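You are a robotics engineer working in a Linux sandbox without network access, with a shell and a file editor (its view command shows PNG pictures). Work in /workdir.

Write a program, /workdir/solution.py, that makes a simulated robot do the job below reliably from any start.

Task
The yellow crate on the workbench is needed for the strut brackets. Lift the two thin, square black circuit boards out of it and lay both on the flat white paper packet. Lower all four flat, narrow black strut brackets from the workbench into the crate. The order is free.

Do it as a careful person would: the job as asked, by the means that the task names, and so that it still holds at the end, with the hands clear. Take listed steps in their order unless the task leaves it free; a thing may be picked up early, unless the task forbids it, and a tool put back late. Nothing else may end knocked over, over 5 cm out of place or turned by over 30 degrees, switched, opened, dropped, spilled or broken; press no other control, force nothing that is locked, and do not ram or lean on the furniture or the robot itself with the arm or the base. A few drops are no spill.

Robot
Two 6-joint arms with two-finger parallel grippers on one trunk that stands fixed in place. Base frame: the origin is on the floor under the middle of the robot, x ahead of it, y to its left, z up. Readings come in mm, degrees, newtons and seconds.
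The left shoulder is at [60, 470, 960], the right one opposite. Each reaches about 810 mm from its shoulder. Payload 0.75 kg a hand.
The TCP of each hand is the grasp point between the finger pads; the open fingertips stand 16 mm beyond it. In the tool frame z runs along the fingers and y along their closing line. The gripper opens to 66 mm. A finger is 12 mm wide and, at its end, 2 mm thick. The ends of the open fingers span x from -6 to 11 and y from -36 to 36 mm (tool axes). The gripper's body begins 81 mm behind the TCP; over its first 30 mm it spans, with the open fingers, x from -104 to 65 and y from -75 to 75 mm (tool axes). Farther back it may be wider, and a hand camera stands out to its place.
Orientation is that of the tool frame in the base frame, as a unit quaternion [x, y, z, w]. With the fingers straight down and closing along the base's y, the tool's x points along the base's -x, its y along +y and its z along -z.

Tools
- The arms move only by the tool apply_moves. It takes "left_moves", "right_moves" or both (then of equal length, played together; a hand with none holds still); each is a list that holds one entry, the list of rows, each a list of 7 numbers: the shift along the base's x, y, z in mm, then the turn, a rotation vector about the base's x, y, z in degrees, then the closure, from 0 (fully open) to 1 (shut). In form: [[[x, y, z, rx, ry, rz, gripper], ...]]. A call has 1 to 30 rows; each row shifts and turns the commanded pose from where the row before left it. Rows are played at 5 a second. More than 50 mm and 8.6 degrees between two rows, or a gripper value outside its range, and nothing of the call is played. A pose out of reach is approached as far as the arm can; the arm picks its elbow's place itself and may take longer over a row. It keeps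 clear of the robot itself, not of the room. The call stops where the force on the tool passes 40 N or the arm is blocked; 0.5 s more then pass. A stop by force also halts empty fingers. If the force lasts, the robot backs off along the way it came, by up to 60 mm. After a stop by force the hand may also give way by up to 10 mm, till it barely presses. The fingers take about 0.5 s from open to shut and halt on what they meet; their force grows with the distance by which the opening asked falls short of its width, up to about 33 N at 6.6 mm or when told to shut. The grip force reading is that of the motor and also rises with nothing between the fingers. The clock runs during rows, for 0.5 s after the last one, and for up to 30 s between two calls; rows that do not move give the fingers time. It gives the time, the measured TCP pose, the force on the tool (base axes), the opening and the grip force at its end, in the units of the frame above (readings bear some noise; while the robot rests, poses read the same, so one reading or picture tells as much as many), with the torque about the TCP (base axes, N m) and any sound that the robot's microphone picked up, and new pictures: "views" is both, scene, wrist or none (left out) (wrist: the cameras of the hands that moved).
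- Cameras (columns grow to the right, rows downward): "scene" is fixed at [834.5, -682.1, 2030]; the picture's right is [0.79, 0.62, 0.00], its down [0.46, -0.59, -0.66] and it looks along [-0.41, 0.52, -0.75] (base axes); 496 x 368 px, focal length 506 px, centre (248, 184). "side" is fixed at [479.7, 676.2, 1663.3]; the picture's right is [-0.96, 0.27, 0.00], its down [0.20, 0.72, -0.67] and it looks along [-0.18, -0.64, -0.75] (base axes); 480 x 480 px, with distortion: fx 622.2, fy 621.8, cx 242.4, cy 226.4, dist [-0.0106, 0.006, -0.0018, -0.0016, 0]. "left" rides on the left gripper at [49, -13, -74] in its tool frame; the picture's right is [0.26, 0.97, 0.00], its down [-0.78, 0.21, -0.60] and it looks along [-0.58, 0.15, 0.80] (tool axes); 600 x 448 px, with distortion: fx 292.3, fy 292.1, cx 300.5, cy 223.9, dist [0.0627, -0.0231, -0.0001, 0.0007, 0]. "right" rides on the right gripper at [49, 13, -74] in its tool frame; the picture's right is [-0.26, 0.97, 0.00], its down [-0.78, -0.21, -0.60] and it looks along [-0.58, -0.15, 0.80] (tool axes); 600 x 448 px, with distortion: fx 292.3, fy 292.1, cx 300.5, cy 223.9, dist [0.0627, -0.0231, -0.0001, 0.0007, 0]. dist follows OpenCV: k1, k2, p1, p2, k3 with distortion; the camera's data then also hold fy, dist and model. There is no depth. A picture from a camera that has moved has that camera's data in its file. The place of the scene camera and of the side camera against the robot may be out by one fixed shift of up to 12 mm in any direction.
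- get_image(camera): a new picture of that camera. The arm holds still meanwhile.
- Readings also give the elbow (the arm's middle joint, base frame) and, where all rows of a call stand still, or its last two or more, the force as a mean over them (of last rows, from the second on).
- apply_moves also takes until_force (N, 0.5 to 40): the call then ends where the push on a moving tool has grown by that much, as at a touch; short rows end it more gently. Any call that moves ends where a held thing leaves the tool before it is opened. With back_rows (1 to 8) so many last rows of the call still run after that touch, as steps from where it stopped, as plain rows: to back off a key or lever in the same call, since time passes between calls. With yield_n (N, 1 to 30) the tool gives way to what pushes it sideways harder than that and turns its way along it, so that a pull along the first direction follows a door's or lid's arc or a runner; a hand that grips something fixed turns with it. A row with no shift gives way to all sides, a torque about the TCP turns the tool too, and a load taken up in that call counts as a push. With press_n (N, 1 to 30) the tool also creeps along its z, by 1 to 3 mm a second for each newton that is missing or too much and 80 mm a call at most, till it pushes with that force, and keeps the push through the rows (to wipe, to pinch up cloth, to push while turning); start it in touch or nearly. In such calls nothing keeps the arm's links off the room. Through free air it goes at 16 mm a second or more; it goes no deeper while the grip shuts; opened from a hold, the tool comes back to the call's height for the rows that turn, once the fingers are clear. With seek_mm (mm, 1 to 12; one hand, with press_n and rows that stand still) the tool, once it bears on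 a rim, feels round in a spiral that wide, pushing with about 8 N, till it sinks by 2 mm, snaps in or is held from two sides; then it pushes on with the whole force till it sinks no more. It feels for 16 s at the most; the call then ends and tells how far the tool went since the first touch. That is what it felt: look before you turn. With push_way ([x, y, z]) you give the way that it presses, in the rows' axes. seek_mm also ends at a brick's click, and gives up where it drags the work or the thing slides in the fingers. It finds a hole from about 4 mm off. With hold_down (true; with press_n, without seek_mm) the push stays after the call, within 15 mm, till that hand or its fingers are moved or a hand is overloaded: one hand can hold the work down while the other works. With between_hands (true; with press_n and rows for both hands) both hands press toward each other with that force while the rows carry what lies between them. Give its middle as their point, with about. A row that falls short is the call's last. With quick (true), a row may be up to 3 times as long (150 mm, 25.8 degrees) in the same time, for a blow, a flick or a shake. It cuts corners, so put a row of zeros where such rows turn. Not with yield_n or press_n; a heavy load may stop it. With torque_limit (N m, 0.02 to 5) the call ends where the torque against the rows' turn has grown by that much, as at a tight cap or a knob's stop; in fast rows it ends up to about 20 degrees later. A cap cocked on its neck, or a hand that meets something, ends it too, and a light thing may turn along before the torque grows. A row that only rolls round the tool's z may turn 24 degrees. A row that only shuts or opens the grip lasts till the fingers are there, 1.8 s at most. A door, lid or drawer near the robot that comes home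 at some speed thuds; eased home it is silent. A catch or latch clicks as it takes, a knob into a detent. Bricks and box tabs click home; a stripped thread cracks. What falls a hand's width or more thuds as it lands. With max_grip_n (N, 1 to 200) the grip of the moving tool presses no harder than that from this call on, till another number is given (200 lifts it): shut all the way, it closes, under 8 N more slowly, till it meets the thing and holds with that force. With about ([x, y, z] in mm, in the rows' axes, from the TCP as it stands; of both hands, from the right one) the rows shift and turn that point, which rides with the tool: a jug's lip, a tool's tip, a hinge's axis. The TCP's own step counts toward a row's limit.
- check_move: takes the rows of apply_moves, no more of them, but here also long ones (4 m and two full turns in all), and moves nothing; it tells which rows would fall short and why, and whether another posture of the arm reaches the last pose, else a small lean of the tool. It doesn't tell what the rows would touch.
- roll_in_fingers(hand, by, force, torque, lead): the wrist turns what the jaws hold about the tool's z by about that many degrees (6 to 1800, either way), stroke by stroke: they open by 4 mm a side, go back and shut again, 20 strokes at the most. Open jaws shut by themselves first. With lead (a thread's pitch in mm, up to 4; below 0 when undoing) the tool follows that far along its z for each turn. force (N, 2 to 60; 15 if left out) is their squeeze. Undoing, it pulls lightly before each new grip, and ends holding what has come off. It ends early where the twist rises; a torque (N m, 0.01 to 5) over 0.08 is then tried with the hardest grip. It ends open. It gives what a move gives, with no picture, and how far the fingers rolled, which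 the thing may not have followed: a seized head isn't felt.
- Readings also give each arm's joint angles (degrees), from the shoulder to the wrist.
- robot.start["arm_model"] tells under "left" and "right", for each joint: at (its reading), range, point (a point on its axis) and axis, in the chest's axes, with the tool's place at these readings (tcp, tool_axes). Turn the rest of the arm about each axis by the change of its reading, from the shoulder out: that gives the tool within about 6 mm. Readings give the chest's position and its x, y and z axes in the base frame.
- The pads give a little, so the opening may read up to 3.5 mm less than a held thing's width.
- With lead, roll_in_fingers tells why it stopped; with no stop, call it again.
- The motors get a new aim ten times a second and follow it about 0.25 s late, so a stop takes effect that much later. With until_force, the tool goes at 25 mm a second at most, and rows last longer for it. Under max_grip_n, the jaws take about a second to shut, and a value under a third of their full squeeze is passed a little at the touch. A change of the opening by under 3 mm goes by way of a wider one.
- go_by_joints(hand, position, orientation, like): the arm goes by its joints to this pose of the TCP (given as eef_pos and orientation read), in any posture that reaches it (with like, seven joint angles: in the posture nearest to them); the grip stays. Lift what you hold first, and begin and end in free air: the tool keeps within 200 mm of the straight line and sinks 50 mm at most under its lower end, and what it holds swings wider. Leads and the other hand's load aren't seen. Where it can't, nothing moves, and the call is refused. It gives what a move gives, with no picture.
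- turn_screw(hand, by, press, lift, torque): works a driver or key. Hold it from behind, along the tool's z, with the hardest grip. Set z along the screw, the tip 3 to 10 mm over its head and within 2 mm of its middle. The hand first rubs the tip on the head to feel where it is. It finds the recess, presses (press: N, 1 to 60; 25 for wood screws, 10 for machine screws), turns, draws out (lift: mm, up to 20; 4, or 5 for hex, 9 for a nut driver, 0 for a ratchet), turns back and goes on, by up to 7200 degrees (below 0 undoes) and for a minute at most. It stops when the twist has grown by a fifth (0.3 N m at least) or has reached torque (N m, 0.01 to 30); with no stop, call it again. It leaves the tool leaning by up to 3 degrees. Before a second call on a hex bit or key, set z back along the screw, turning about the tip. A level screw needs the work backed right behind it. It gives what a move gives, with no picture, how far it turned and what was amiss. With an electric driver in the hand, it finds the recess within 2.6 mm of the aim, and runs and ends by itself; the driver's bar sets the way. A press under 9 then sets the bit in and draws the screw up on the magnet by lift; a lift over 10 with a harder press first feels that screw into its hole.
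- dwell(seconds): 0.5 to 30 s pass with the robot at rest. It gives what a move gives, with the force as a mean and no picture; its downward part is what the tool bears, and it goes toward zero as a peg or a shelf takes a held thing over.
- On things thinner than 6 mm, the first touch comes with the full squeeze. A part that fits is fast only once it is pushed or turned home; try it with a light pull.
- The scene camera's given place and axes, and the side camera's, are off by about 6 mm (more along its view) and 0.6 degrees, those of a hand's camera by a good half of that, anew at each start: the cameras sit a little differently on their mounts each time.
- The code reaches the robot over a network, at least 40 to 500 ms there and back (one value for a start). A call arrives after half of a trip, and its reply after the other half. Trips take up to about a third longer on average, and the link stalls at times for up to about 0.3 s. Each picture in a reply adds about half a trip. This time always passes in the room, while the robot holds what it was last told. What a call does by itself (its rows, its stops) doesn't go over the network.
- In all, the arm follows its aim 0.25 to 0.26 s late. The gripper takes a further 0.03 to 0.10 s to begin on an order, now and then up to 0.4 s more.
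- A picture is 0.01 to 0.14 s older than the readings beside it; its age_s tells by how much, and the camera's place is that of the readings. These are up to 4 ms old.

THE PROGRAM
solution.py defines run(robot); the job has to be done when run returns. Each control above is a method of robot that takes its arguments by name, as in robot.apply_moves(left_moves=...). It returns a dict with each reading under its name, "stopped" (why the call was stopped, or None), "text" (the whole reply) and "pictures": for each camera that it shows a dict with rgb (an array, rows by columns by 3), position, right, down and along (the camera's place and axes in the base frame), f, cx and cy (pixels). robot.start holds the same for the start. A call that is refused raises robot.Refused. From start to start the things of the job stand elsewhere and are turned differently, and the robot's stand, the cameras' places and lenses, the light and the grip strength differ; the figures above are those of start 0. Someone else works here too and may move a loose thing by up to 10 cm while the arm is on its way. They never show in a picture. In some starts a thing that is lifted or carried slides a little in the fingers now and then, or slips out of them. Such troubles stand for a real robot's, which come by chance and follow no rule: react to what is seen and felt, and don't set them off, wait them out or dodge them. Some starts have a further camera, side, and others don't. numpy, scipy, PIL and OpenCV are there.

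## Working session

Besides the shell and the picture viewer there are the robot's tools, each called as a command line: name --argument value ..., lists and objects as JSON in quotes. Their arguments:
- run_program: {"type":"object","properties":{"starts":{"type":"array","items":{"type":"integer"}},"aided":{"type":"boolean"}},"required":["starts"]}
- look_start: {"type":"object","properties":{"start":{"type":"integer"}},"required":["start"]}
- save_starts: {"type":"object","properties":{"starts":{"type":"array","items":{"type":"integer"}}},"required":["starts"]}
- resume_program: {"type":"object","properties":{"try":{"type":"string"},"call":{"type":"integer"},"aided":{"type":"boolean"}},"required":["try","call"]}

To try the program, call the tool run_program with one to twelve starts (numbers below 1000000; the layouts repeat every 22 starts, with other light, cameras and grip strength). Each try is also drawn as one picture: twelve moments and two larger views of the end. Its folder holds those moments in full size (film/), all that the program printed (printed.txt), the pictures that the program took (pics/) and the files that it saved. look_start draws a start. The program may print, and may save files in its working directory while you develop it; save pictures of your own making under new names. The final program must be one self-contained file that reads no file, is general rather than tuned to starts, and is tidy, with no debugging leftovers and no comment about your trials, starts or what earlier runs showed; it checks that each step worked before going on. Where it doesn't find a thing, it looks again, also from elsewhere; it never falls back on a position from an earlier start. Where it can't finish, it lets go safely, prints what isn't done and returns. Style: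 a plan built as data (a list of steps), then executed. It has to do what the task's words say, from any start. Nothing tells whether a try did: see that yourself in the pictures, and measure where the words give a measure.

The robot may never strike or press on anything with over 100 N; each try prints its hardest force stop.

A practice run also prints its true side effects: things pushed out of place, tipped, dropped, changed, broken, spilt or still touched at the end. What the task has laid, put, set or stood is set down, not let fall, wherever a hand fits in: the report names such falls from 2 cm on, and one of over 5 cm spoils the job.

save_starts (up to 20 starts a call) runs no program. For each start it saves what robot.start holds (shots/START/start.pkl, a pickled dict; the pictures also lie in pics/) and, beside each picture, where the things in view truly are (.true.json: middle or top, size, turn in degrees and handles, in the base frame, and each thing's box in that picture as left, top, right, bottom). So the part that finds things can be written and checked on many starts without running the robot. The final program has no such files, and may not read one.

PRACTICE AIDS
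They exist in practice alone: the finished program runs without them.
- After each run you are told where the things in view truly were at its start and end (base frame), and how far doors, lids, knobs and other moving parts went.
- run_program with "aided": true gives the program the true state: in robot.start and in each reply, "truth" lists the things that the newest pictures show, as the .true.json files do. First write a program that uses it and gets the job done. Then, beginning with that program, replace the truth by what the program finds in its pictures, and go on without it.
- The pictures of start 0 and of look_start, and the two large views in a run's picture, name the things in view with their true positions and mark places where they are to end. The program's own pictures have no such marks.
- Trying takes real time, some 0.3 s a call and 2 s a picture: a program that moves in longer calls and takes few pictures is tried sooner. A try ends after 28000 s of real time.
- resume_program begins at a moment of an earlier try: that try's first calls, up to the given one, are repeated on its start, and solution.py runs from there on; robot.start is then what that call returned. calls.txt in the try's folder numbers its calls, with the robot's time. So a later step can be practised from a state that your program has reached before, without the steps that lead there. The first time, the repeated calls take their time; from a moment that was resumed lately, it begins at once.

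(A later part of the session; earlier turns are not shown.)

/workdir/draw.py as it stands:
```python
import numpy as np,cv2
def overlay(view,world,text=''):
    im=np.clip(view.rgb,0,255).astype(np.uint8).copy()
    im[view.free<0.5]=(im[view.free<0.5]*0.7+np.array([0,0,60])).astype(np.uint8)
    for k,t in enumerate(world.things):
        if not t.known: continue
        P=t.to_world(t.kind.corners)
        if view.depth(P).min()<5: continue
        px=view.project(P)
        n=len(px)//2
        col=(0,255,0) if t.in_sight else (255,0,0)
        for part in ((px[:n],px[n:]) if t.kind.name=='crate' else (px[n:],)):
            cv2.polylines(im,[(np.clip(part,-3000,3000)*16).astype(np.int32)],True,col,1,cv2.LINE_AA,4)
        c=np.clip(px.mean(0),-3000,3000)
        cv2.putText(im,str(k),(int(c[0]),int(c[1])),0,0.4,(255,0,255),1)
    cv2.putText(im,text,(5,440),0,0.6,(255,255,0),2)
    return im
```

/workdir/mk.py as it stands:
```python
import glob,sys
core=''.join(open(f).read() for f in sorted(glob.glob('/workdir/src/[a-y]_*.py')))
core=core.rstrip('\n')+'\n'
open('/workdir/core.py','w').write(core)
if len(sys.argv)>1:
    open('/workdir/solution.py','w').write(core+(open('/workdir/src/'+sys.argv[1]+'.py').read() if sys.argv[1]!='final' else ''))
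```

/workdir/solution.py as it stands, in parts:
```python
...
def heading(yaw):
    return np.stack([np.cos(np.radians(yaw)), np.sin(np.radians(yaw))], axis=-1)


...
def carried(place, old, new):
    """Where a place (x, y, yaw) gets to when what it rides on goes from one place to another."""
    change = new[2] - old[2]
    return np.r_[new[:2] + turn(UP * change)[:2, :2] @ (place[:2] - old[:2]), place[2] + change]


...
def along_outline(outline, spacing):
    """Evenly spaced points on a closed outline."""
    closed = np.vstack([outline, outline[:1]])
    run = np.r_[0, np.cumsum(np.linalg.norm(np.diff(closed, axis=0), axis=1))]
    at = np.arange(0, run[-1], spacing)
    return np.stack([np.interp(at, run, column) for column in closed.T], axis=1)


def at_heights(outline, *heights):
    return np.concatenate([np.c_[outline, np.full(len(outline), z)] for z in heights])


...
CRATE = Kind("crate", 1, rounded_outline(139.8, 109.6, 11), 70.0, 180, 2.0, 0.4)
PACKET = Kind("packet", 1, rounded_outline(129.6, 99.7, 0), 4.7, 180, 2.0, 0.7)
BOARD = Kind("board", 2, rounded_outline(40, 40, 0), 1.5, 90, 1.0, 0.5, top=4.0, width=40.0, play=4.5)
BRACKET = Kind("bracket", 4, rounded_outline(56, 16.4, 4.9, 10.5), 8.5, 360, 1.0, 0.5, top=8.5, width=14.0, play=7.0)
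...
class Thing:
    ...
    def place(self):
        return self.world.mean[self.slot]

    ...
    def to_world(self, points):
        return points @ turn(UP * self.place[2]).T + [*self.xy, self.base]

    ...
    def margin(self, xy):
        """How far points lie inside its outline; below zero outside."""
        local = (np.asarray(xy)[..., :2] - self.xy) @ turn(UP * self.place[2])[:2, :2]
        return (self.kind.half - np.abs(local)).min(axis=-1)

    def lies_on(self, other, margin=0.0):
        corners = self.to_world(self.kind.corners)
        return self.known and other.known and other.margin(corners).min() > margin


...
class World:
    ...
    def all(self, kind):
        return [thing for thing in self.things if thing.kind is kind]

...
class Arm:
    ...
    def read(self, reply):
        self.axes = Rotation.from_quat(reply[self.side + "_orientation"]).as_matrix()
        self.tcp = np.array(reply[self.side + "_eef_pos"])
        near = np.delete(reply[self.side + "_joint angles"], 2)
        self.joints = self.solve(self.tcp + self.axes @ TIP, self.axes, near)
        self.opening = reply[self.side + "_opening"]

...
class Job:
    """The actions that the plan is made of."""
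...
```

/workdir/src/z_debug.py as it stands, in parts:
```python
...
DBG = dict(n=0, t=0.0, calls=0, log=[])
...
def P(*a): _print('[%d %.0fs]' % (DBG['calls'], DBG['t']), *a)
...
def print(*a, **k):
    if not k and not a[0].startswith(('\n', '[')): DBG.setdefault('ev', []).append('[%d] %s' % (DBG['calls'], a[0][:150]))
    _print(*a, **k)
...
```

```bash
cd /workdir && cat src/e_job.py; cat src/z_debug.py
```

```text
# --------------------------------------------------------------------------------------- job

LOOK_HEIGHT, HOVER = 42.0, 13.0      # heights over an aim at which the hand halts on its way down
SQUEEZE = 12.0                       # in newtons


class Job:
    """The actions that the plan is made of."""

    def __init__(self, robot):
        self.robot, self.world = robot, World()
        self.arms = [Arm(robot, side, self.world) for side in ("left", "right")]
        self.arm, self.planner = self.arms[0], Planner(self.arms[0])
        self.chosen = self.surveyed = self.reviewed = False
        self.crate_home = None       # where the crate stood, while it is slid away from there

    # ---- getting about

    def rise(self, ignore=None):
        arm = self.arm
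        if arm.pose[2] < TRAVEL_Z - 12:
            arm.move(*self.planner.way_up(arm.pose, arm.opening, ignore)[1:], step=15)

    def travel(self, pose):
        self.rise()
        self.arm.move(pose, step=30)

    def way_up_from(self, aim):
        return self.planner.way_up(aim.pose, aim.opening, None if self.arm.load else aim.anchor)

    def descend(self, aim, height):
        low, high = aim.pose[2] + height, self.arm.pose[2] + 7
        self.arm.move(*[pose for pose in self.way_up_from(aim)[::-1] if low < pose[2] < high], step=10)

    def carry_low(self, aim):
        """Carry a board to over an aim close to the bench, for only its thin edges are held."""
        arm = self.arm
        if self.world.crate.margin(arm.pose) > 0:
            self.rise()
        arm.move(*self.planner.low_way(arm.pose, aim.pose))

    def close_in(self, aim):
        """Bring the hand to just over an aim, checking by eye on the way that it still holds."""
        arm = self.arm
        if aim.anchor.kind is PACKET:
            self.carry_low(aim)
        else:
            self.travel(self.way_up_from(aim)[-1])
            if not arm.load:
                arm.set_opening(aim.opening)
            arm.look()
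            if aim.stale:
                return False
            self.descend(aim, LOOK_HEIGHT - 1)
        arm.look()
        if aim.stale:
            return False
        self.descend(aim, HOVER + 7)
        arm.settle(aim.pose, HOVER)
        if not arm.load:
            arm.look()
            aim.anchor.known = aim.anchor.in_sight
            if aim.stale:
                return False
            arm.settle(aim.pose, HOVER)
        return True

    def approach(self, things, aims_at):
        """Choose the best aim at some things and go to it; choose anew if they have moved."""
        crate = self.world.crate
        for attempt in range(4):
            thing = self.find(things)[0]
            in_crate = thing.lies_on(crate, -5)
            if attempt or in_crate:
                self.look_at(crate.xy if in_crate else thing.xy, 135)
            self.find([crate])
            aims = [aim for thing in self.find(things) for aim in aims_at(thing)]
            aim = min(aims, key=lambda aim: aim.cost)
            if aim.cost > FEASIBLE:
                raise NoRoom(f"the hand has no room at the {aim.anchor.kind.name}")
            if self.close_in(aim):
                return aim
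        raise Setback(f"the {things[0].kind.name} keeps turning up elsewhere")

    # ---- finding things

    def scan_room(self):
        """Find roughly, with the fixed cameras, the things whose places are not known."""
        world = self.world
        for camera in ("side", "scene"):
            if camera in self.robot.start["pictures"]:
                view = View(self.robot.get_image(camera=camera)["pictures"][camera])
                for arm in self.arms:
                    arm.blank_out_in(view)
                world.discover(view, CRATE, np.array([450.0, 0.0]), 600)
                for kind in KINDS[1:] if world.crate.known else ():
                    world.discover(view, kind, world.crate.xy, 420 if kind is PACKET else 320,
                                   self.arm.load and self.arm.load.thing)

    def look_at(self, xy, height, swing=0.0, past_load=False):
        self.travel(self.planner.lookout(xy, height, swing, past_load))
        if not self.arm.load and self.arm.opening < FULL_OPENING - 3:
            self.arm.set_opening(FULL_OPENING)
        return self.arm.look()

    def find(self, things):
        """Those of some things whose places are known; if none is, look round until one is."""
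        world = self.world
        last = things[0].xy
        near = [(last, 140, 0), (world.crate.xy, 130, 0), (world.crate.xy, 130, -45),
                (world.crate.xy, 130, 45), (last, 200, -30), (last, 200, 30)]
        around = [(last + 120 * heading(angle), 180, 0) for angle in range(0, 360, 60)]
        for lookout in [*near, None, *around]:
            if any(thing.known for thing in things):
                break
            if lookout:
                self.look_at(*lookout, past_load=bool(self.arm.load))
            else:
                self.travel(self.arm.rest_pose)
                self.scan_room()
        found = [thing for thing in things if thing.known]
        if not found:
            raise Setback(f"no {things[0].kind.name} is to be seen")
        return found

    def choose_arm(self):
        """See where the work is, take the arm nearer to it, and move the other one away."""
        world = self.world
        self.scan_room()
        if not (world.crate.known and world.packet.known):
            for arm in self.arms:
                arm.move(arm.rest_pose, step=30)
            self.scan_room()
        if not world.crate.known:
            raise Setback("the crate is not to be seen")
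        places = np.array([thing.xy for thing in world.things if thing.known])
        nearer, farther = sorted(self.arms, key=lambda arm: np.linalg.norm(
            places - arm.shoulder[:2], axis=1).max())
        if np.linalg.norm(farther.pose[:2] - farther.rest_pose[:2]) > 50:
            farther.move(farther.rest_pose, step=30)
        self.arm, self.planner, self.chosen = nearer, Planner(nearer), True

    def survey(self):
        """Look the work over with the hand camera, which also shows the arm's own error."""
        world = self.world
        crate = world.crate.xy
        beside = world.packet.xy if world.packet.known else crate + [150, 0]
        for thing in world.things:
            if not thing.known:
                world.mean[thing.slot][:2] = crate if thing.kind is BOARD else (crate + beside) / 2
            thing.known = False
        brackets = np.mean([bracket.xy for bracket in world.all(BRACKET)], axis=0)
        self.look_at(brackets, 170, -20)
        self.look_at(brackets, 110, 25)
        self.look_at(beside, 130, 0)
        self.look_at(crate, 140, -25)
        self.find([world.crate])
        self.find([world.packet])
        if not self.arm.eye_checked:
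            raise Setback("the hand camera has not seen its fingertips clearly")
        self.surveyed = True

    # ---- handling

    def pick(self, parts):
        arm = self.arm
        aim = self.approach(parts, self.planner.grasps)
        part = aim.anchor
        if arm.touch_down(aim.pose) > 5:
            raise Setback(f"a finger came down on something beside the {part.kind.name}")
        arm.grip(SQUEEZE)
        if not arm.holds(part.kind):
            arm.set_opening(aim.opening)
            raise Setback(f"the fingers missed the {part.kind.name}")
        arm.take(part)
        self.reviewed = False

    def drag_free(self, parts):
        """Draw a part, with the fingertips on top of it, away from what keeps the hand off it."""
        arm = self.arm
        aim = self.approach(parts, self.planner.pokes)
        part, shift = aim.anchor, self.planner.freeing_shift(aim.anchor)
        arm.touch_down(aim.pose)
        pressed = raised(arm.pose, -9)
        arm.move(pressed, pressed + [*shift, 0, 0, 0, 0], step=5, in_free_air=False)
        self.world.put(part, part.place + [*shift, 0])
        self.rise(part)
        self.look_at(part.xy, 135)

    def set_down(self, target, aims_at):
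        arm = self.arm
        aim = self.approach([target], aims_at)
        part = arm.load.thing
        arm.touch_down(aim.pose)
        arm.ease()
        self.world.put(part, arm.load_place())
        arm.load, part.fallen = None, False
        arm.set_opening(aim.opening)
        self.rise(part)
        arm.look()

    def waiting(self, kind, target):
        return [part for part in self.world.all(kind) if part.fallen or not part.lies_on(target, -5)]

    def transfer(self, kind, target):
        """Bring one more part of a kind to its target."""
        if not self.arm.load:
            self.find([target])
            try:
                self.pick(self.waiting(kind, target))
            except NoRoom:
                self.drag_free(self.waiting(kind, target))
                self.pick(self.waiting(kind, target))
        self.set_down(target, self.planner.set_downs)

    def lay_aside(self):
        self.set_down(self.world.crate, self.planner.put_backs)

    def slide_crate(self, shift):
        """Take the crate by the rim of a wall and slide it over the bench."""
        arm, crate = self.arm, self.world.crate
        self.look_at(crate.xy, 135)
        aim = min(self.planner.wall_grips(self.find([crate])[0]), key=lambda aim: aim.cost)
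        self.travel(raised(aim.pose, 42))
        arm.set_opening(aim.opening)
        arm.look()
        if aim.stale or aim.cost > FEASIBLE:
            raise Setback("the crate's wall is not where the hand can take it")
        arm.move(raised(aim.pose, 22), aim.pose, step=6)
        arm.grip(SQUEEZE)
        try:
            arm.move(arm.pose + [*shift, 0, 0, 0, 0], step=5, in_free_air=False)
            self.world.put(crate, crate.place + [*shift, 0])
        finally:
            arm.set_opening(aim.opening)
        self.rise(crate)
        self.look_at(crate.xy, 135)
        self.find([crate])

    def fetch_crate(self):
        if self.crate_home is None:
            self.crate_home = self.world.crate.xy
        self.slide_crate(self.planner.helpful_slide())

    def return_crate(self):
        crate = self.find([self.world.crate])[0]
        if np.linalg.norm(self.crate_home - crate.xy) > 10:
            self.slide_crate(self.crate_home - crate.xy)
        if np.linalg.norm(self.crate_home - crate.xy) < 12:
            self.crate_home = None

    def review(self):
        """Look at the bench, the packet and the crate once more for parts that are astray."""
        world = self.world
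        for xy, height in (((world.packet.xy + world.crate.xy) / 2, 190), (world.packet.xy, 120)):
            self.look_at(xy, height)
        self.find([world.packet])
        for board in world.all(BOARD):
            board.known = board.in_sight
        view = self.look_at(world.crate.xy, 170)
        self.find([world.crate])
        unseen = [bracket for bracket in world.all(BRACKET) if not bracket.in_sight]
        if unseen:
            for place in world.candidates(view, unseen[0], world.crate.xy, 220):
                if world.crate.margin(place) < -15 and unseen:
                    world.put(unseen.pop(), place)
        self.reviewed = True

    def recover(self):
        """After a setback: note a part that has left the fingers, and get the hand clear."""
        arm = self.arm
        if arm.load:
            arm.send([], rest=3)
            part = arm.load.thing
            if not arm.holds(part.kind):
                self.world.mean[part.slot], part.fallen = arm.load_place(), True
                arm.load = None
        self.rise()

    def withdraw(self):
        self.travel(self.arm.rest_pose)


@dataclass
class Step:
    name: str
    action: Callable
    is_done: Callable
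    attempts: int = 3
    vital: bool = False      # nothing after it can be done without it


def make_plan(job):
    world = job.world

    def left(kind, target):
        return len(job.waiting(kind, target))

    def transfers(kind, target, words):
        steps = [Step(words.format(number), lambda: job.transfer(kind, target),
                      lambda number=number: left(kind, target) <= kind.count - number, 6)
                 for number in range(1, kind.count + 1)]
        return [*steps, Step(f"let go of the {kind.name}", job.lay_aside,
                             lambda: not (job.arm.load and job.arm.load.thing.kind is kind))]

    def crate_is_handy():
        return (job.arm.load or not left(BOARD, world.packet) + left(BRACKET, world.crate)
                or np.linalg.norm(job.planner.helpful_slide()) < 12)

    return [
        Step("find the work and choose an arm", job.choose_arm, lambda: job.chosen, vital=True),
        Step("look the work over", job.survey, lambda: job.surveyed, vital=True),
        Step("slide the crate within easy reach", job.fetch_crate, crate_is_handy),
        *transfers(BOARD, world.packet, "lay board {} on the packet"),
        *transfers(BRACKET, world.crate, "lower bracket {} into the crate"),
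        Step("slide the crate back to its place", job.return_crate, lambda: job.crate_home is None),
        Step("check the result", job.review, lambda: job.reviewed, 4),
        Step("withdraw the hand", job.withdraw, lambda: job.arm.pose[2] > job.arm.rest_pose[2] - 25),
    ]


def next_step(plan):
    """The first step that is not done and may still be tried."""
    for step in plan:
        if not step.is_done() and (step.attempts or step.vital):
            return step if step.attempts else None
    return None


def run(robot):
    job = Job(robot)
    plan = make_plan(job)
    while step := next_step(plan):
        step.attempts -= 1
        for action in (step.action, job.recover):
            try:
                action()
                break
            except (Setback, robot.Refused, np.linalg.LinAlgError) as setback:
                print(f"{step.name}: {setback}")
    undone = [step.name for step in plan if not step.is_done()]
    print("Not done: " + "; ".join(undone) if undone else "The job is done.")


# ================= development tail
import sys, time, pickle, traceback
sys.path.insert(0, '/workdir')
from draw import overlay
np.set_printoptions(precision=1, suppress=True, linewidth=220)
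NAMES = {'yellow crate': CRATE, 'white packet': PACKET, 'square sensor board': BOARD, 'strut bracket': BRACKET}
DBG = dict(n=0, t=0.0, calls=0, log=[])
def _wrap(cls, name, after):
    f = getattr(cls, name)
    def g(self, *a, **k):
        r = f(self, *a, **k)
        after(self, r, *a, **k)
        return r
    setattr(cls, name, g)
def P(*a): _print('[%d %.0fs]' % (DBG['calls'], DBG['t']), *a)
_print = print
def print(*a, **k):
    if not k and not a[0].startswith(('\n', '[')): DBG.setdefault('ev', []).append('[%d] %s' % (DBG['calls'], a[0][:150]))
    _print(*a, **k)
def off(arm, pose):
    o = arm.pose - pose
    return np.r_[o[:2] @ turn(UP * pose[3])[:2, :2], o[2], wrap(o[3:])]
_observe = World.observe
def observe(self, view, arm):
    DBG.setdefault('looks', []).append(dict(call=DBG['calls'], mean=self.mean.copy(), spread=self.spread.copy(), known=[t.known for t in self.things],
        joints=arm.joints, opening=arm.opening, eye=arm.eye, side=arm.side, load=arm.load and (self.things.index(arm.load.thing), arm.load.middle, arm.load.axes)))
    _observe(self, view, arm)
World.observe = observe
def _read(self, r, reply):
    DBG['t'] = reply['time_s']; self.reply = reply
_wrap(Arm, 'read', _read)
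def _look(self, view):
    DBG['n'] += 1
    cv2.imwrite('o%03d.jpg' % DBG['n'], overlay(view, self.world, str(DBG['n']))[:, :, ::-1])
    P('look', DBG['n'], self.pose.round().astype(int), ''.join('-ks'[t.known + t.in_sight] for t in self.world.things),
      ' '.join('%s%.2f/%.2f' % q for q in DBG.pop('q', [])))
_wrap(Arm, 'look', _look)
def _follow(self, m, view, thing):
    if m: DBG.setdefault('q', []).append((thing.kind.name[:2], m.quality, m.in_view))
_wrap(World, 'follow', _follow)
def _disc(self, found, *a):
    for t in found: P('  discovered', t.kind.name, self.things.index(t), t.place)
_wrap(World, 'discover', _disc)
_wrap(Arm, 'move', lambda self, r, *poses, **k: P('  move', len(poses), poses[-1], 'off', off(self, poses[-1]), 'lead', self.lead[[1, 2, 4]]))
_wrap(Arm, 'touch_down', lambda self, r, pose, **k: P('  touch', '%.1f' % r, 'off', off(self, pose), 'lead', self.lead[[1, 2, 4]], 'F', self.reply[self.side + '_wrist_force']))
_wrap(Arm, 'set_opening', lambda self, r, o, **k: P('  opening', '%.1f' % o, self.opening, self.reply[self.side + '_grasp_force']))
_wrap(Arm, 'grip', lambda self, r, f: P('  grip', self.opening, self.reply[self.side + '_grasp_force'], self.pose))
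_wrap(Arm, 'settle', lambda self, r, pose, h: P('  settled', off(self, pose), 'lead', self.lead[[1, 2, 4]]))
_wrap(Job, 'approach', lambda self, aim, *o: P(' aim', aim.anchor.kind.name, self.world.things.index(aim.anchor), aim.pose, 'cost %.1f' % aim.cost))
_wrap(Job, 'set_down', lambda self, r, *t: P('PLACED', ' '.join('%d,%d,%d' % tuple(t.place) for t in self.world.things)))
class Proxy:
    def __init__(s, robot): s._r = robot
    def __getattr__(s, n):
        v = getattr(s._r, n)
        if n in ('start', 'Refused'): return v
        def f(**k):
            DBG['calls'] += 1
            r = v(**k)
            DBG['log'].append((n, k, r))
            if r.get('stopped') or 'sound' in r: P('  STOP', r.get('stopped'), r.get('sound'))
            return r
        return f
_run = run
def run(robot):
    DBG['log'].append(('start', {}, robot.start))
    t0 = time.time()
    try: _run(Proxy(robot))
    except Exception: traceback.print_exc(file=sys.stdout)
    pickle.dump(DBG['log'], open('log.pkl', 'wb')); pickle.dump(DBG.get('looks'), open('looks.pkl', 'wb'))
    print('\n'*1500)
    for l in DBG.get('ev', []): print(l)
    P('real time %.0f cpu %.0f' % (time.time() - t0, time.process_time()))
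```

```bash
cd /workdir && python3 mk.py z_debug && python3 -c "import ast;ast.parse(open('solution.py').read())"
```

```text
(no output)
```

run_program --starts '[0,8,21,23,13,14]'

```text
start 0: the program ran to its end; ended at 294 s after 185 calls; force stops 0; side effects: none; picture: runs/021_start0/film.png
truly, at the start (base frame, mm): square sensor board middle [272.0, 173.0, 907.0], turned -45.0 degrees; white packet middle [522.0, 255.0, 902.0], turned -113.0 degrees; square sensor board middle [307.0, 208.0, 908.0], turned -45.0 degrees; strut bracket middle [410.0, 123.0, 904.0], turned -174.0 degrees; yellow crate middle [289.0, 190.0, 936.0], turned -45.0 degrees; strut bracket middle [432.0, 164.0, 904.0], turned -81.0 degrees; strut bracket middle [462.0, 132.0, 904.0], turned -82.0 degrees; strut bracket middle [442.0, 79.0, 904.0], turned -79.0 degrees; nut bag middle [364.0, 341.0, 909.0], turned -18.0 degrees; lock nut middle [400.0, 317.0, 902.0], turned -45.0 degrees; lock nut middle [399.0, 329.0, 902.0], turned -25.0 degrees; round pod lid middle [616.0, 449.0, 1014.0], turned -17.0 degrees; parachute pod middle [616.0, 449.0, 955.0], turned -17.0 degrees
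truly, at the end (base frame, mm): square sensor board middle [546.0, 244.0, 907.0], turned 66.0 degrees; white packet middle [522.0, 254.0, 902.0], turned -113.0 degrees; square sensor board middle [492.0, 269.0, 907.0], turned 68.0 degrees; strut bracket middle [302.0, 221.0, 908.0], turned 47.0 degrees; yellow crate middle [293.0, 185.0, 935.0], turned -44.0 degrees; strut bracket middle [275.0, 150.0, 908.0], turned -133.0 degrees; strut bracket middle [324.0, 198.0, 908.0], turned 44.0 degrees; strut bracket middle [258.0, 172.0, 908.0], turned -131.0 degrees; nut bag middle [364.0, 341.0, 909.0], turned -18.0 degrees; lock nut middle [399.0, 329.0, 902.0], turned -25.0 degrees; lock nut middle [400.0, 317.0, 902.0], turned -45.0 degrees; round pod lid middle [616.0, 449.0, 1014.0], turned -17.0 degrees; parachute pod middle [616.0, 449.0, 955.0], turned -17.0 degrees
7,-21 548,242,-24 325,195,45 302,220,-313 260,173,-132 280,153,-133
[178 283s]   move 1 [ 385.8  226.8 1090.   -35.9   -4.7    0. ] off [ 0.5  0.3  1.  -0.   0.7 -0.2] lead [ 0.7 -1.8  0.8]
[179 286s]   opening 66.0 65.9 0.0
[180 286s] look 45 [ 387  227 1091  -36   -4    0] ssssskkk cr0.86/0.31 pa0.82/0.56 bo0.65/0.93 bo0.65/0.85 br0.85/0.75
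[181 288s]   move 1 [ 502.4  258.5 1020.   -25.1    0.     0. ] off [ 1.2  2.1 -2.6  0.3  0.1 -0.1] lead [ 0.5 -2.   0.6]
[182 288s] look 46 [ 505  260 1017  -25    0    0] kssskkkk pa0.82/0.74 bo0.74/1.00 bo0.69/1.00
[183 291s]   move 1 [ 278.4  195.  1070.   -50.8   -4.6    0. ] off [-2.1  1.1 -0.5  0.1 -0.6  0.1] lead [-1.4 -0.7  0.3]
[184 291s] look 47 [ 278  197 1070  -51   -6    0] skkkssss cr0.86/0.82 br0.83/0.99 br0.89/0.98 br0.78/0.96 br0.71/0.89
[185 294s]   move 1 [ 300.1  470.1 1140.     0.     0.     0. ] off [-0.   0.6  4.2 -0.1  1.  -0.1] lead [ 0.9 -1.5  0.4]
The job is done.





























































































































































































































































































































































































































































































































































































































































































































































































































































































































































































































































































































































































































































































































































































































































































































































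[185] The job is done.
[185 294s] real time 652 cpu 28

start 8: the program ran to its end; ended at 79 s after 41 calls; force stops 0; side effects: table part is still touched; picture: runs/021_start8/film.png
truly, at the start (base frame, mm): square sensor board middle [414.0, 30.0, 907.0], turned -90.0 degrees; white packet middle [635.0, -160.0, 902.0], turned -172.0 degrees; square sensor board middle [465.0, 30.0, 908.0], turned -90.0 degrees; strut bracket middle [477.0, -103.0, 904.0], turned 141.0 degrees; yellow crate middle [439.0, 30.0, 936.0], turned -90.0 degrees; strut bracket middle [522.0, -90.0, 904.0], turned -126.0 degrees; strut bracket middle [520.0, -133.0, 904.0], turned -127.0 degrees; strut bracket middle [469.0, -156.0, 904.0], turned -124.0 degrees
truly, at the end (base frame, mm): square sensor board middle [624.0, -196.0, 933.0], turned -75.0 degrees; white packet middle [635.0, -160.0, 902.0], turned -172.0 degrees; square sensor board middle [462.0, -12.0, 906.0], turned -90.0 degrees; strut bracket middle [477.0, -103.0, 904.0], turned 141.0 degrees; yellow crate middle [437.0, -12.0, 935.0], turned -90.0 degrees; strut bracket middle [522.0, -90.0, 904.0], turned -126.0 degrees; strut bracket middle [520.0, -133.0, 904.0], turned -127.0 degrees; strut bracket middle [469.0, -156.0, 904.0], turned -124.0 degrees; nut bag middle [598.0, 84.0, 909.0], turned -63.0 degrees; parachute pod middle [853.0, -18.0, 955.0], turned -62.0 degrees; round pod lid middle [853.0, -18.0, 1014.0], turned -62.0 degrees

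    aim = self.approach([target], aims_at)
  File "solution.py", line 1476, in g
    r = f(self, *a, **k)
  File "solution.py", line 1202, in approach
    if self.close_in(aim):
       ~~~~~~~~~~~~~^^^^^
  File "solution.py", line 1179, in close_in
    self.descend(aim, HOVER + 7)
    ~~~~~~~~~~~~^^^^^^^^^^^^^^^^
  File "solution.py", line 1154, in descend
    self.arm.move(*[pose for pose in self.way_up_from(aim)[::-1] if low < pose[2] < high], step=10)
    ~~~~~~~~~~~~~^^^^^^^^^^^^^^^^^^^^^^^^^^^^^^^^^^^^^^^^^^^^^^^^^^^^^^^^^^^^^^^^^^^^^^^^^^^^^^^^^^
  File "solution.py", line 1477, in g
    after(self, r, *a, **k)
    ~~~~~^^^^^^^^^^^^^^^^^^
  File "solution.py", line 1509, in <lambda>
    _wrap(Arm, 'move', lambda self, r, *poses, **k: P('  move', len(poses), poses[-1], 'off', off(self, poses[-1]), 'lead', self.lead[[1, 2, 4]]))
                                                                            ~~~~~^^^^
IndexError: tuple index out of range
























































































































































































































































































































































































































































































































































































































































































































































































































































































































































































































































































































































































































































































































































































































































































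




































































[41 78s] real time 156 cpu 13

start 21: the program ran to its end; ended at 344 s after 192 calls; force stops 0; side effects: none; picture: runs/021_start21/film.png
truly, at the start (base frame, mm): square sensor board middle [414.0, -70.0, 907.0], turned -90.0 degrees; white packet middle [639.0, -284.0, 902.0], turned 76.0 degrees; square sensor board middle [465.0, -70.0, 908.0], turned -90.0 degrees; strut bracket middle [477.0, -203.0, 904.0], turned 141.0 degrees; yellow crate middle [439.0, -70.0, 936.0], turned -90.0 degrees; strut bracket middle [522.0, -190.0, 904.0], turned -126.0 degrees; strut bracket middle [520.0, -234.0, 904.0], turned -127.0 degrees; strut bracket middle [469.0, -257.0, 904.0], turned -124.0 degrees
truly, at the end (base frame, mm): square sensor board middle [656.0, -296.0, 907.0], turned -88.0 degrees; white packet middle [640.0, -287.0, 902.0], turned 76.0 degrees; square sensor board middle [608.0, -279.0, 907.0], turned -99.0 degrees; strut bracket middle [473.0, -58.0, 908.0], turned 180.0 degrees; yellow crate middle [439.0, -69.0, 935.0], turned -89.0 degrees; strut bracket middle [407.0, -87.0, 908.0], turned -178.0 degrees; strut bracket middle [416.0, -56.0, 908.0], turned -176.0 degrees; strut bracket middle [465.0, -83.0, 908.0], turned -176.0 degrees
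0,1 611,-283,-9 422,-60,-178 399,-87,-180 482,-60,-179 473,-87,-178
[185 331s]   move 1 [ 474.9 -217.5 1090.    30.8    8.4    0. ] off [ 1.1 -0.8  7.4 -0.1  0.9 -0.1] lead [-2.5  0.1 -0.2]
[186 333s]   opening 66.0 65.8 0.0
[187 333s] look 45 [ 476 -218 1097   31    9    0] kskskkss pa0.88/0.48 bo0.71/0.98 br0.62/0.77 br0.80/0.52
[188 336s]   move 1 [ 589.  -309.7 1020.    17.1   12.8    0. ] off [ 0.2  1.8 -1.7  0.2 -0.6  0. ] lead [-0.6  0.3 -0.9]
[189 336s] look 46 [ 588 -308 1018   17   12    0] kssskkkk pa0.83/0.75 bo0.74/1.00 bo0.74/1.00
[190 340s]   move 1 [ 396.1 -109.3 1070.    46.1    6.2    0. ] off [ 1.8 -1.3 -2.2  0.   0.1  0.1] lead [-0.8  0.1 -0.1]
[191 340s] look 47 [ 398 -108 1071   46    6    0] skksssss cr0.81/0.77 bo0.77/0.52 br0.81/0.95 br0.75/0.78 br0.77/0.86 br0.76/0.92
[192 344s]   move 1 [ 299.8 -469.9 1140.     0.     0.     0. ] off [-3.7 -0.2  4.7 -0.1  1.4  0. ] lead [-1.5 -0.1  0.1]
The job is done.
















































































































































































































































































































































































































































































































































































































































































































































































































































































































































































































































































































































































































































































































































































































































































































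












































[192] The job is done.
[192 344s] real time 723 cpu 29

start 23: the program ran to its end; ended at 135 s after 65 calls; force stops 0; side effects: table part is still touched; picture: runs/021_start23/film.png
truly, at the start (base frame, mm): square sensor board middle [414.0, -70.0, 907.0], turned -90.0 degrees; white packet middle [627.0, -196.0, 902.0], turned -108.0 degrees; square sensor board middle [465.0, -70.0, 908.0], turned -90.0 degrees; strut bracket middle [477.0, -203.0, 904.0], turned 141.0 degrees; yellow crate middle [439.0, -70.0, 936.0], turned -90.0 degrees; strut bracket middle [522.0, -190.0, 904.0], turned -126.0 degrees; strut bracket middle [520.0, -234.0, 904.0], turned -127.0 degrees; strut bracket middle [469.0, -257.0, 904.0], turned -124.0 degrees
truly, at the end (base frame, mm): square sensor board middle [641.0, -214.0, 929.0], turned -81.0 degrees; white packet middle [625.0, -195.0, 902.0], turned -108.0 degrees; square sensor board middle [593.0, -195.0, 907.0], turned -30.0 degrees; strut bracket middle [477.0, -203.0, 904.0], turned 141.0 degrees; yellow crate middle [438.0, -70.0, 935.0], turned -89.0 degrees; strut bracket middle [522.0, -190.0, 904.0], turned -126.0 degrees; strut bracket middle [520.0, -234.0, 904.0], turned -127.0 degrees; strut bracket middle [469.0, -257.0, 904.0], turned -124.0 degrees; nut bag middle [599.0, -16.0, 909.0], turned -63.0 degrees; parachute pod middle [853.0, -118.0, 955.0], turned -62.0 degrees; round pod lid middle [853.0, -118.0, 1014.0], turned -62.0 degrees
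    aim = self.approach([target], aims_at)
  File "solution.py", line 1476, in g
    r = f(self, *a, **k)
  File "solution.py", line 1202, in approach
    if self.close_in(aim):
       ~~~~~~~~~~~~~^^^^^
  File "solution.py", line 1179, in close_in
    self.descend(aim, HOVER + 7)
    ~~~~~~~~~~~~^^^^^^^^^^^^^^^^
  File "solution.py", line 1154, in descend
    self.arm.move(*[pose for pose in self.way_up_from(aim)[::-1] if low < pose[2] < high], step=10)
    ~~~~~~~~~~~~~^^^^^^^^^^^^^^^^^^^^^^^^^^^^^^^^^^^^^^^^^^^^^^^^^^^^^^^^^^^^^^^^^^^^^^^^^^^^^^^^^^
  File "solution.py", line 1477, in g
    after(self, r, *a, **k)
    ~~~~~^^^^^^^^^^^^^^^^^^
  File "solution.py", line 1509, in <lambda>
    _wrap(Arm, 'move', lambda self, r, *poses, **k: P('  move', len(poses), poses[-1], 'off', off(self, poses[-1]), 'lead', self.lead[[1, 2, 4]]))
                                                                            ~~~~~^^^^
IndexError: tuple index out of range
























































































































































































































































































































































































































































































































































































































































































































































































































































































































































































































































































































































































































































































































































































































































































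




































































[65 134s] real time 250 cpu 14

start 13: the program ran to its end; ended at 291 s after 183 calls; force stops 0; side effects: none; picture: runs/021_start13/film.png
truly, at the start (base frame, mm): square sensor board middle [364.0, -20.0, 907.0], turned -90.0 degrees; white packet middle [580.0, -245.0, 902.0], turned -148.0 degrees; square sensor board middle [415.0, -20.0, 908.0], turned -90.0 degrees; strut bracket middle [427.0, -153.0, 904.0], turned 141.0 degrees; yellow crate middle [389.0, -20.0, 936.0], turned -90.0 degrees; strut bracket middle [472.0, -140.0, 904.0], turned -126.0 degrees; strut bracket middle [470.0, -184.0, 904.0], turned -127.0 degrees; strut bracket middle [419.0, -207.0, 904.0], turned -124.0 degrees
truly, at the end (base frame, mm): square sensor board middle [594.0, -274.0, 907.0], turned -60.0 degrees; white packet middle [581.0, -246.0, 902.0], turned -148.0 degrees; square sensor board middle [566.0, -218.0, 907.0], turned -59.0 degrees; strut bracket middle [424.0, 0.0, 908.0], turned -177.0 degrees; yellow crate middle [388.0, -13.0, 935.0], turned -89.0 degrees; strut bracket middle [355.0, -29.0, 908.0], turned -177.0 degrees; strut bracket middle [367.0, 2.0, 908.0], turned 180.0 degrees; strut bracket middle [417.0, -27.0, 908.0], turned -180.0 degrees; cap screw middle [438.0, -732.0, 902.0], turned 111.0 degrees; hex driver middle [372.0, -757.0, 909.0], turned 73.0 degrees; hex driver middle [489.0, -766.0, 908.0], turned 4.0 degrees; cap screw middle [447.0, -798.0, 919.0], turned -85.0 degrees; cap screw middle [450.0, -805.0, 918.0], turned 120.0 degrees; cap screw middle [445.0, -813.0, 915.0], turned 55.0 degrees; cap screw middle [454.0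, -813.0, 918.0], turned 80.0 degrees; cap screw middle [451.0, -820.0, 920.0], turned 82.0 degrees
220,29 367,-1,-179 425,-1,181 418,-30,-178 342,-28,-179
[176 279s]   move 1 [ 431.4 -164.8 1090.    38.7    6.2    0. ] off [-1.3 -0.2 10.1  0.2  0.9  0.3] lead [-2.1 -0.4 -0. ]
[177 280s]   opening 66.0 65.7 0.1
[178 280s] look 45 [ 430 -166 1101   39    7    0] kssssskk pa0.54/0.74 bo0.67/1.00 bo0.67/1.00 br0.53/0.96 br0.59/0.78
[179 283s]   move 1 [ 546.7 -261.9 1020.    23.1    7.8    0. ] off [-2.   1.   1.6  0.4 -0.1  0.2] lead [ 0.2 -1.1 -0.3]
[180 283s] look 46 [ 544 -261 1019   24    8    0] kssskkkk pa0.72/0.73 bo0.75/1.00 bo0.75/1.00
[181 286s]   move 1 [ 347.3  -62.8 1070.    54.4    7.8    0. ] off [ 2.3 -2.   0.4 -0.2  0.4 -0. ] lead [-0.1 -0.6  0.2]
[182 286s] look 47 [ 351  -61 1075   55    8    0] skksssss cr0.60/0.83 bo0.72/0.37 br0.72/0.92 br0.67/0.83 br0.59/0.98 br0.72/0.83
[183 291s]   move 1 [ 300.2 -469.9 1140.     0.     0.     0. ] off [-4.5 -0.7  5.2  0.2  1.   0.1] lead [-0.9 -0.6 -0.1]
The job is done.












































































































































































































































































































































































































































































































































































































































































































































































































































































































































































































































































































































































































































































































































































































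
















































































































































[183] The job is done.
[183 291s] real time 642 cpu 28

start 14: the program ran to its end; ended at 319 s after 189 calls; force stops 0; side effects: none; picture: runs/021_start14/film.png
truly, at the start (base frame, mm): square sensor board middle [364.0, -20.0, 907.0], turned -90.0 degrees; white packet middle [586.0, -168.0, 902.0], turned 53.0 degrees; square sensor board middle [415.0, -20.0, 908.0], turned -90.0 degrees; strut bracket middle [427.0, -153.0, 904.0], turned 141.0 degrees; yellow crate middle [389.0, -20.0, 936.0], turned -90.0 degrees; strut bracket middle [472.0, -140.0, 904.0], turned -126.0 degrees; strut bracket middle [470.0, -183.0, 904.0], turned -127.0 degrees; strut bracket middle [419.0, -206.0, 904.0], turned -124.0 degrees; nut bag middle [548.0, 34.0, 909.0], turned -63.0 degrees
truly, at the end (base frame, mm): square sensor board middle [599.0, -192.0, 907.0], turned -47.0 degrees; white packet middle [585.0, -167.0, 902.0], turned 53.0 degrees; square sensor board middle [559.0, -147.0, 907.0], turned -42.0 degrees; strut bracket middle [424.0, -8.0, 908.0], turned -175.0 degrees; yellow crate middle [387.0, -22.0, 935.0], turned -87.0 degrees; strut bracket middle [354.0, -39.0, 908.0], turned -172.0 degrees; strut bracket middle [365.0, -9.0, 908.0], turned -176.0 degrees; strut bracket middle [416.0, -33.0, 908.0], turned 180.0 degrees; hex driver middle [372.0, -757.0, 909.0], turned 73.0 degrees; hex driver middle [489.0, -765.0, 908.0], turned 4.0 degrees
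4,-177 354,-43,-176
[182 307s]   move 1 [ 420.7 -145.2 1090.    41.1    8.3    0. ] off [ 1.3  0.2  2.4 -0.3  0.6  0.5] lead [-2.1 -1.2  0.8]
[183 309s]   opening 66.0 65.9 0.0
[184 309s] look 45 [ 422 -144 1095   41    9    1] kssssssk pa0.81/0.53 bo0.73/0.53 bo0.65/1.00 br0.67/0.56 br0.65/0.68 br0.61/0.77
[185 312s]   move 1 [ 537.2 -194.5 1020.    29.7   12.1    0. ] off [ 0.2 -0.2 -1.4  0.3 -0.5 -0.1] lead [-0.3 -0.5 -0.4]
[186 312s] look 46 [ 538 -195 1017   30   12    0] kssskkkk pa0.85/0.72 bo0.69/1.00 bo0.71/1.00
[187 315s]   move 1 [ 345.9  -68.9 1070.    53.7    6.5    0. ] off [-2.7 -0.4  0.2 -0.2 -0.   0.1] lead [ 0.6 -1.7  0.7]
[188 315s] look 47 [ 344  -70 1073   54    6    0] ssssssss cr0.82/0.79 pa0.90/0.36 bo0.63/0.87 bo0.63/0.84 br0.65/0.96 br0.71/0.80 br0.73/0.98 br0.79/0.79
[189 319s]   move 1 [ 300.2 -469.8 1140.     0.     0.     0. ] off [-1.8 -1.9  9.9  0.2  1.5 -0.1] lead [-1.2 -0.1 -0. ]
The job is done.
















































































































































































































































































































































































































































































































































































































































































































































































































































































































































































































































































































































































































































































































































































































































































































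












































[189] The job is done.
[189 319s] real time 683 cpu 29
```

```bash
cd /workdir && python3 - <<'E'
import re
s=open('src/z_debug.py').read()
s=s.replace("lambda self, r, *poses, **k: P('  move'","lambda self, r, *poses, **k: poses and P('  move'")
open('src/z_debug.py','w').write(s)
m=open('mk.py').read()
m=m.replace("(open('/workdir/src/'+sys.argv[1]+'.py').read() if sys.argv[1]!='final' else '')","''.join(open('/workdir/src/'+t+'.py').read() for t in sys.argv[1:] if t!='final')")
open('mk.py','w').write(m)
E
cat > src/z_move.py <<'E'


# ================= belief-shift test: stands in for a thing that is moved while the arm is on its way
_close_in = Job.close_in
def close_in(self, aim):
    rng = DBG.setdefault('rng', np.random.default_rng(int(abs(self.robot.start['left_eef_pos'][0] * 1000 + self.robot.start['right_joint angles'][1] * 77))))
    w = self.world
    cool = DBG.get('cool', 0)
    DBG['cool'] = cool - 1
    if cool <= 0 and rng.random() < 0.5:
        t = w.crate if aim.anchor.kind is BOARD and aim.anchor.lies_on(w.crate, -5) else aim.anchor
        for _ in range(100):
            d = np.r_[rng.uniform(20, 100) * heading(rng.uniform(0, 360)), rng.uniform(-25, 25)]
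            old, new = t.place.copy(), t.place + d
            t.place[:] = new
            pts = t.to_world(at_heights(along_outline(t.kind.outline, 8), 0))
            t.place[:] = old
            others = [o for o in w.things if o is not t and o.known and t.margin(o.xy) < 0 and (o.kind in (CRATE, PACKET) or t.kind is BRACKET)]
            if all(o.margin(pts).max() < -10 for o in others) and np.linalg.norm(new[:2] - self.arm.shoulder[:2]) < 670:
                break
        else:
            return _close_in(self, aim)
        for p in w.parts if t not in w.parts else []:
            if p.known and t.margin(p.xy) > 0: p.place[:] = carried(p.place, old, new)
        t.place[:] = new
        x, y, yaw = carried(aim.planned[[0, 1, 3]], old, new)
        aim.planned = np.r_[x, y, aim.planned[2], yaw, aim.planned[4:]]
        aim.anchor_place = aim.anchor.place.copy()
        DBG['cool'] = 1
        print('SHIFT %s by %s load %s' % (t.kind.name, d.round(), bool(self.arm.load)))
    return _close_in(self, aim)
Job.close_in = close_in
E
python3 mk.py z_debug z_move && python3 -c "import ast;ast.parse(open('solution.py').read())" && tail -5 solution.py
```

```text
        aim.anchor_place = aim.anchor.place.copy()
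        DBG['cool'] = 1
        print('SHIFT %s by %s load %s' % (t.kind.name, d.round(), bool(self.arm.load)))
    return _close_in(self, aim)
Job.close_in = close_in
```

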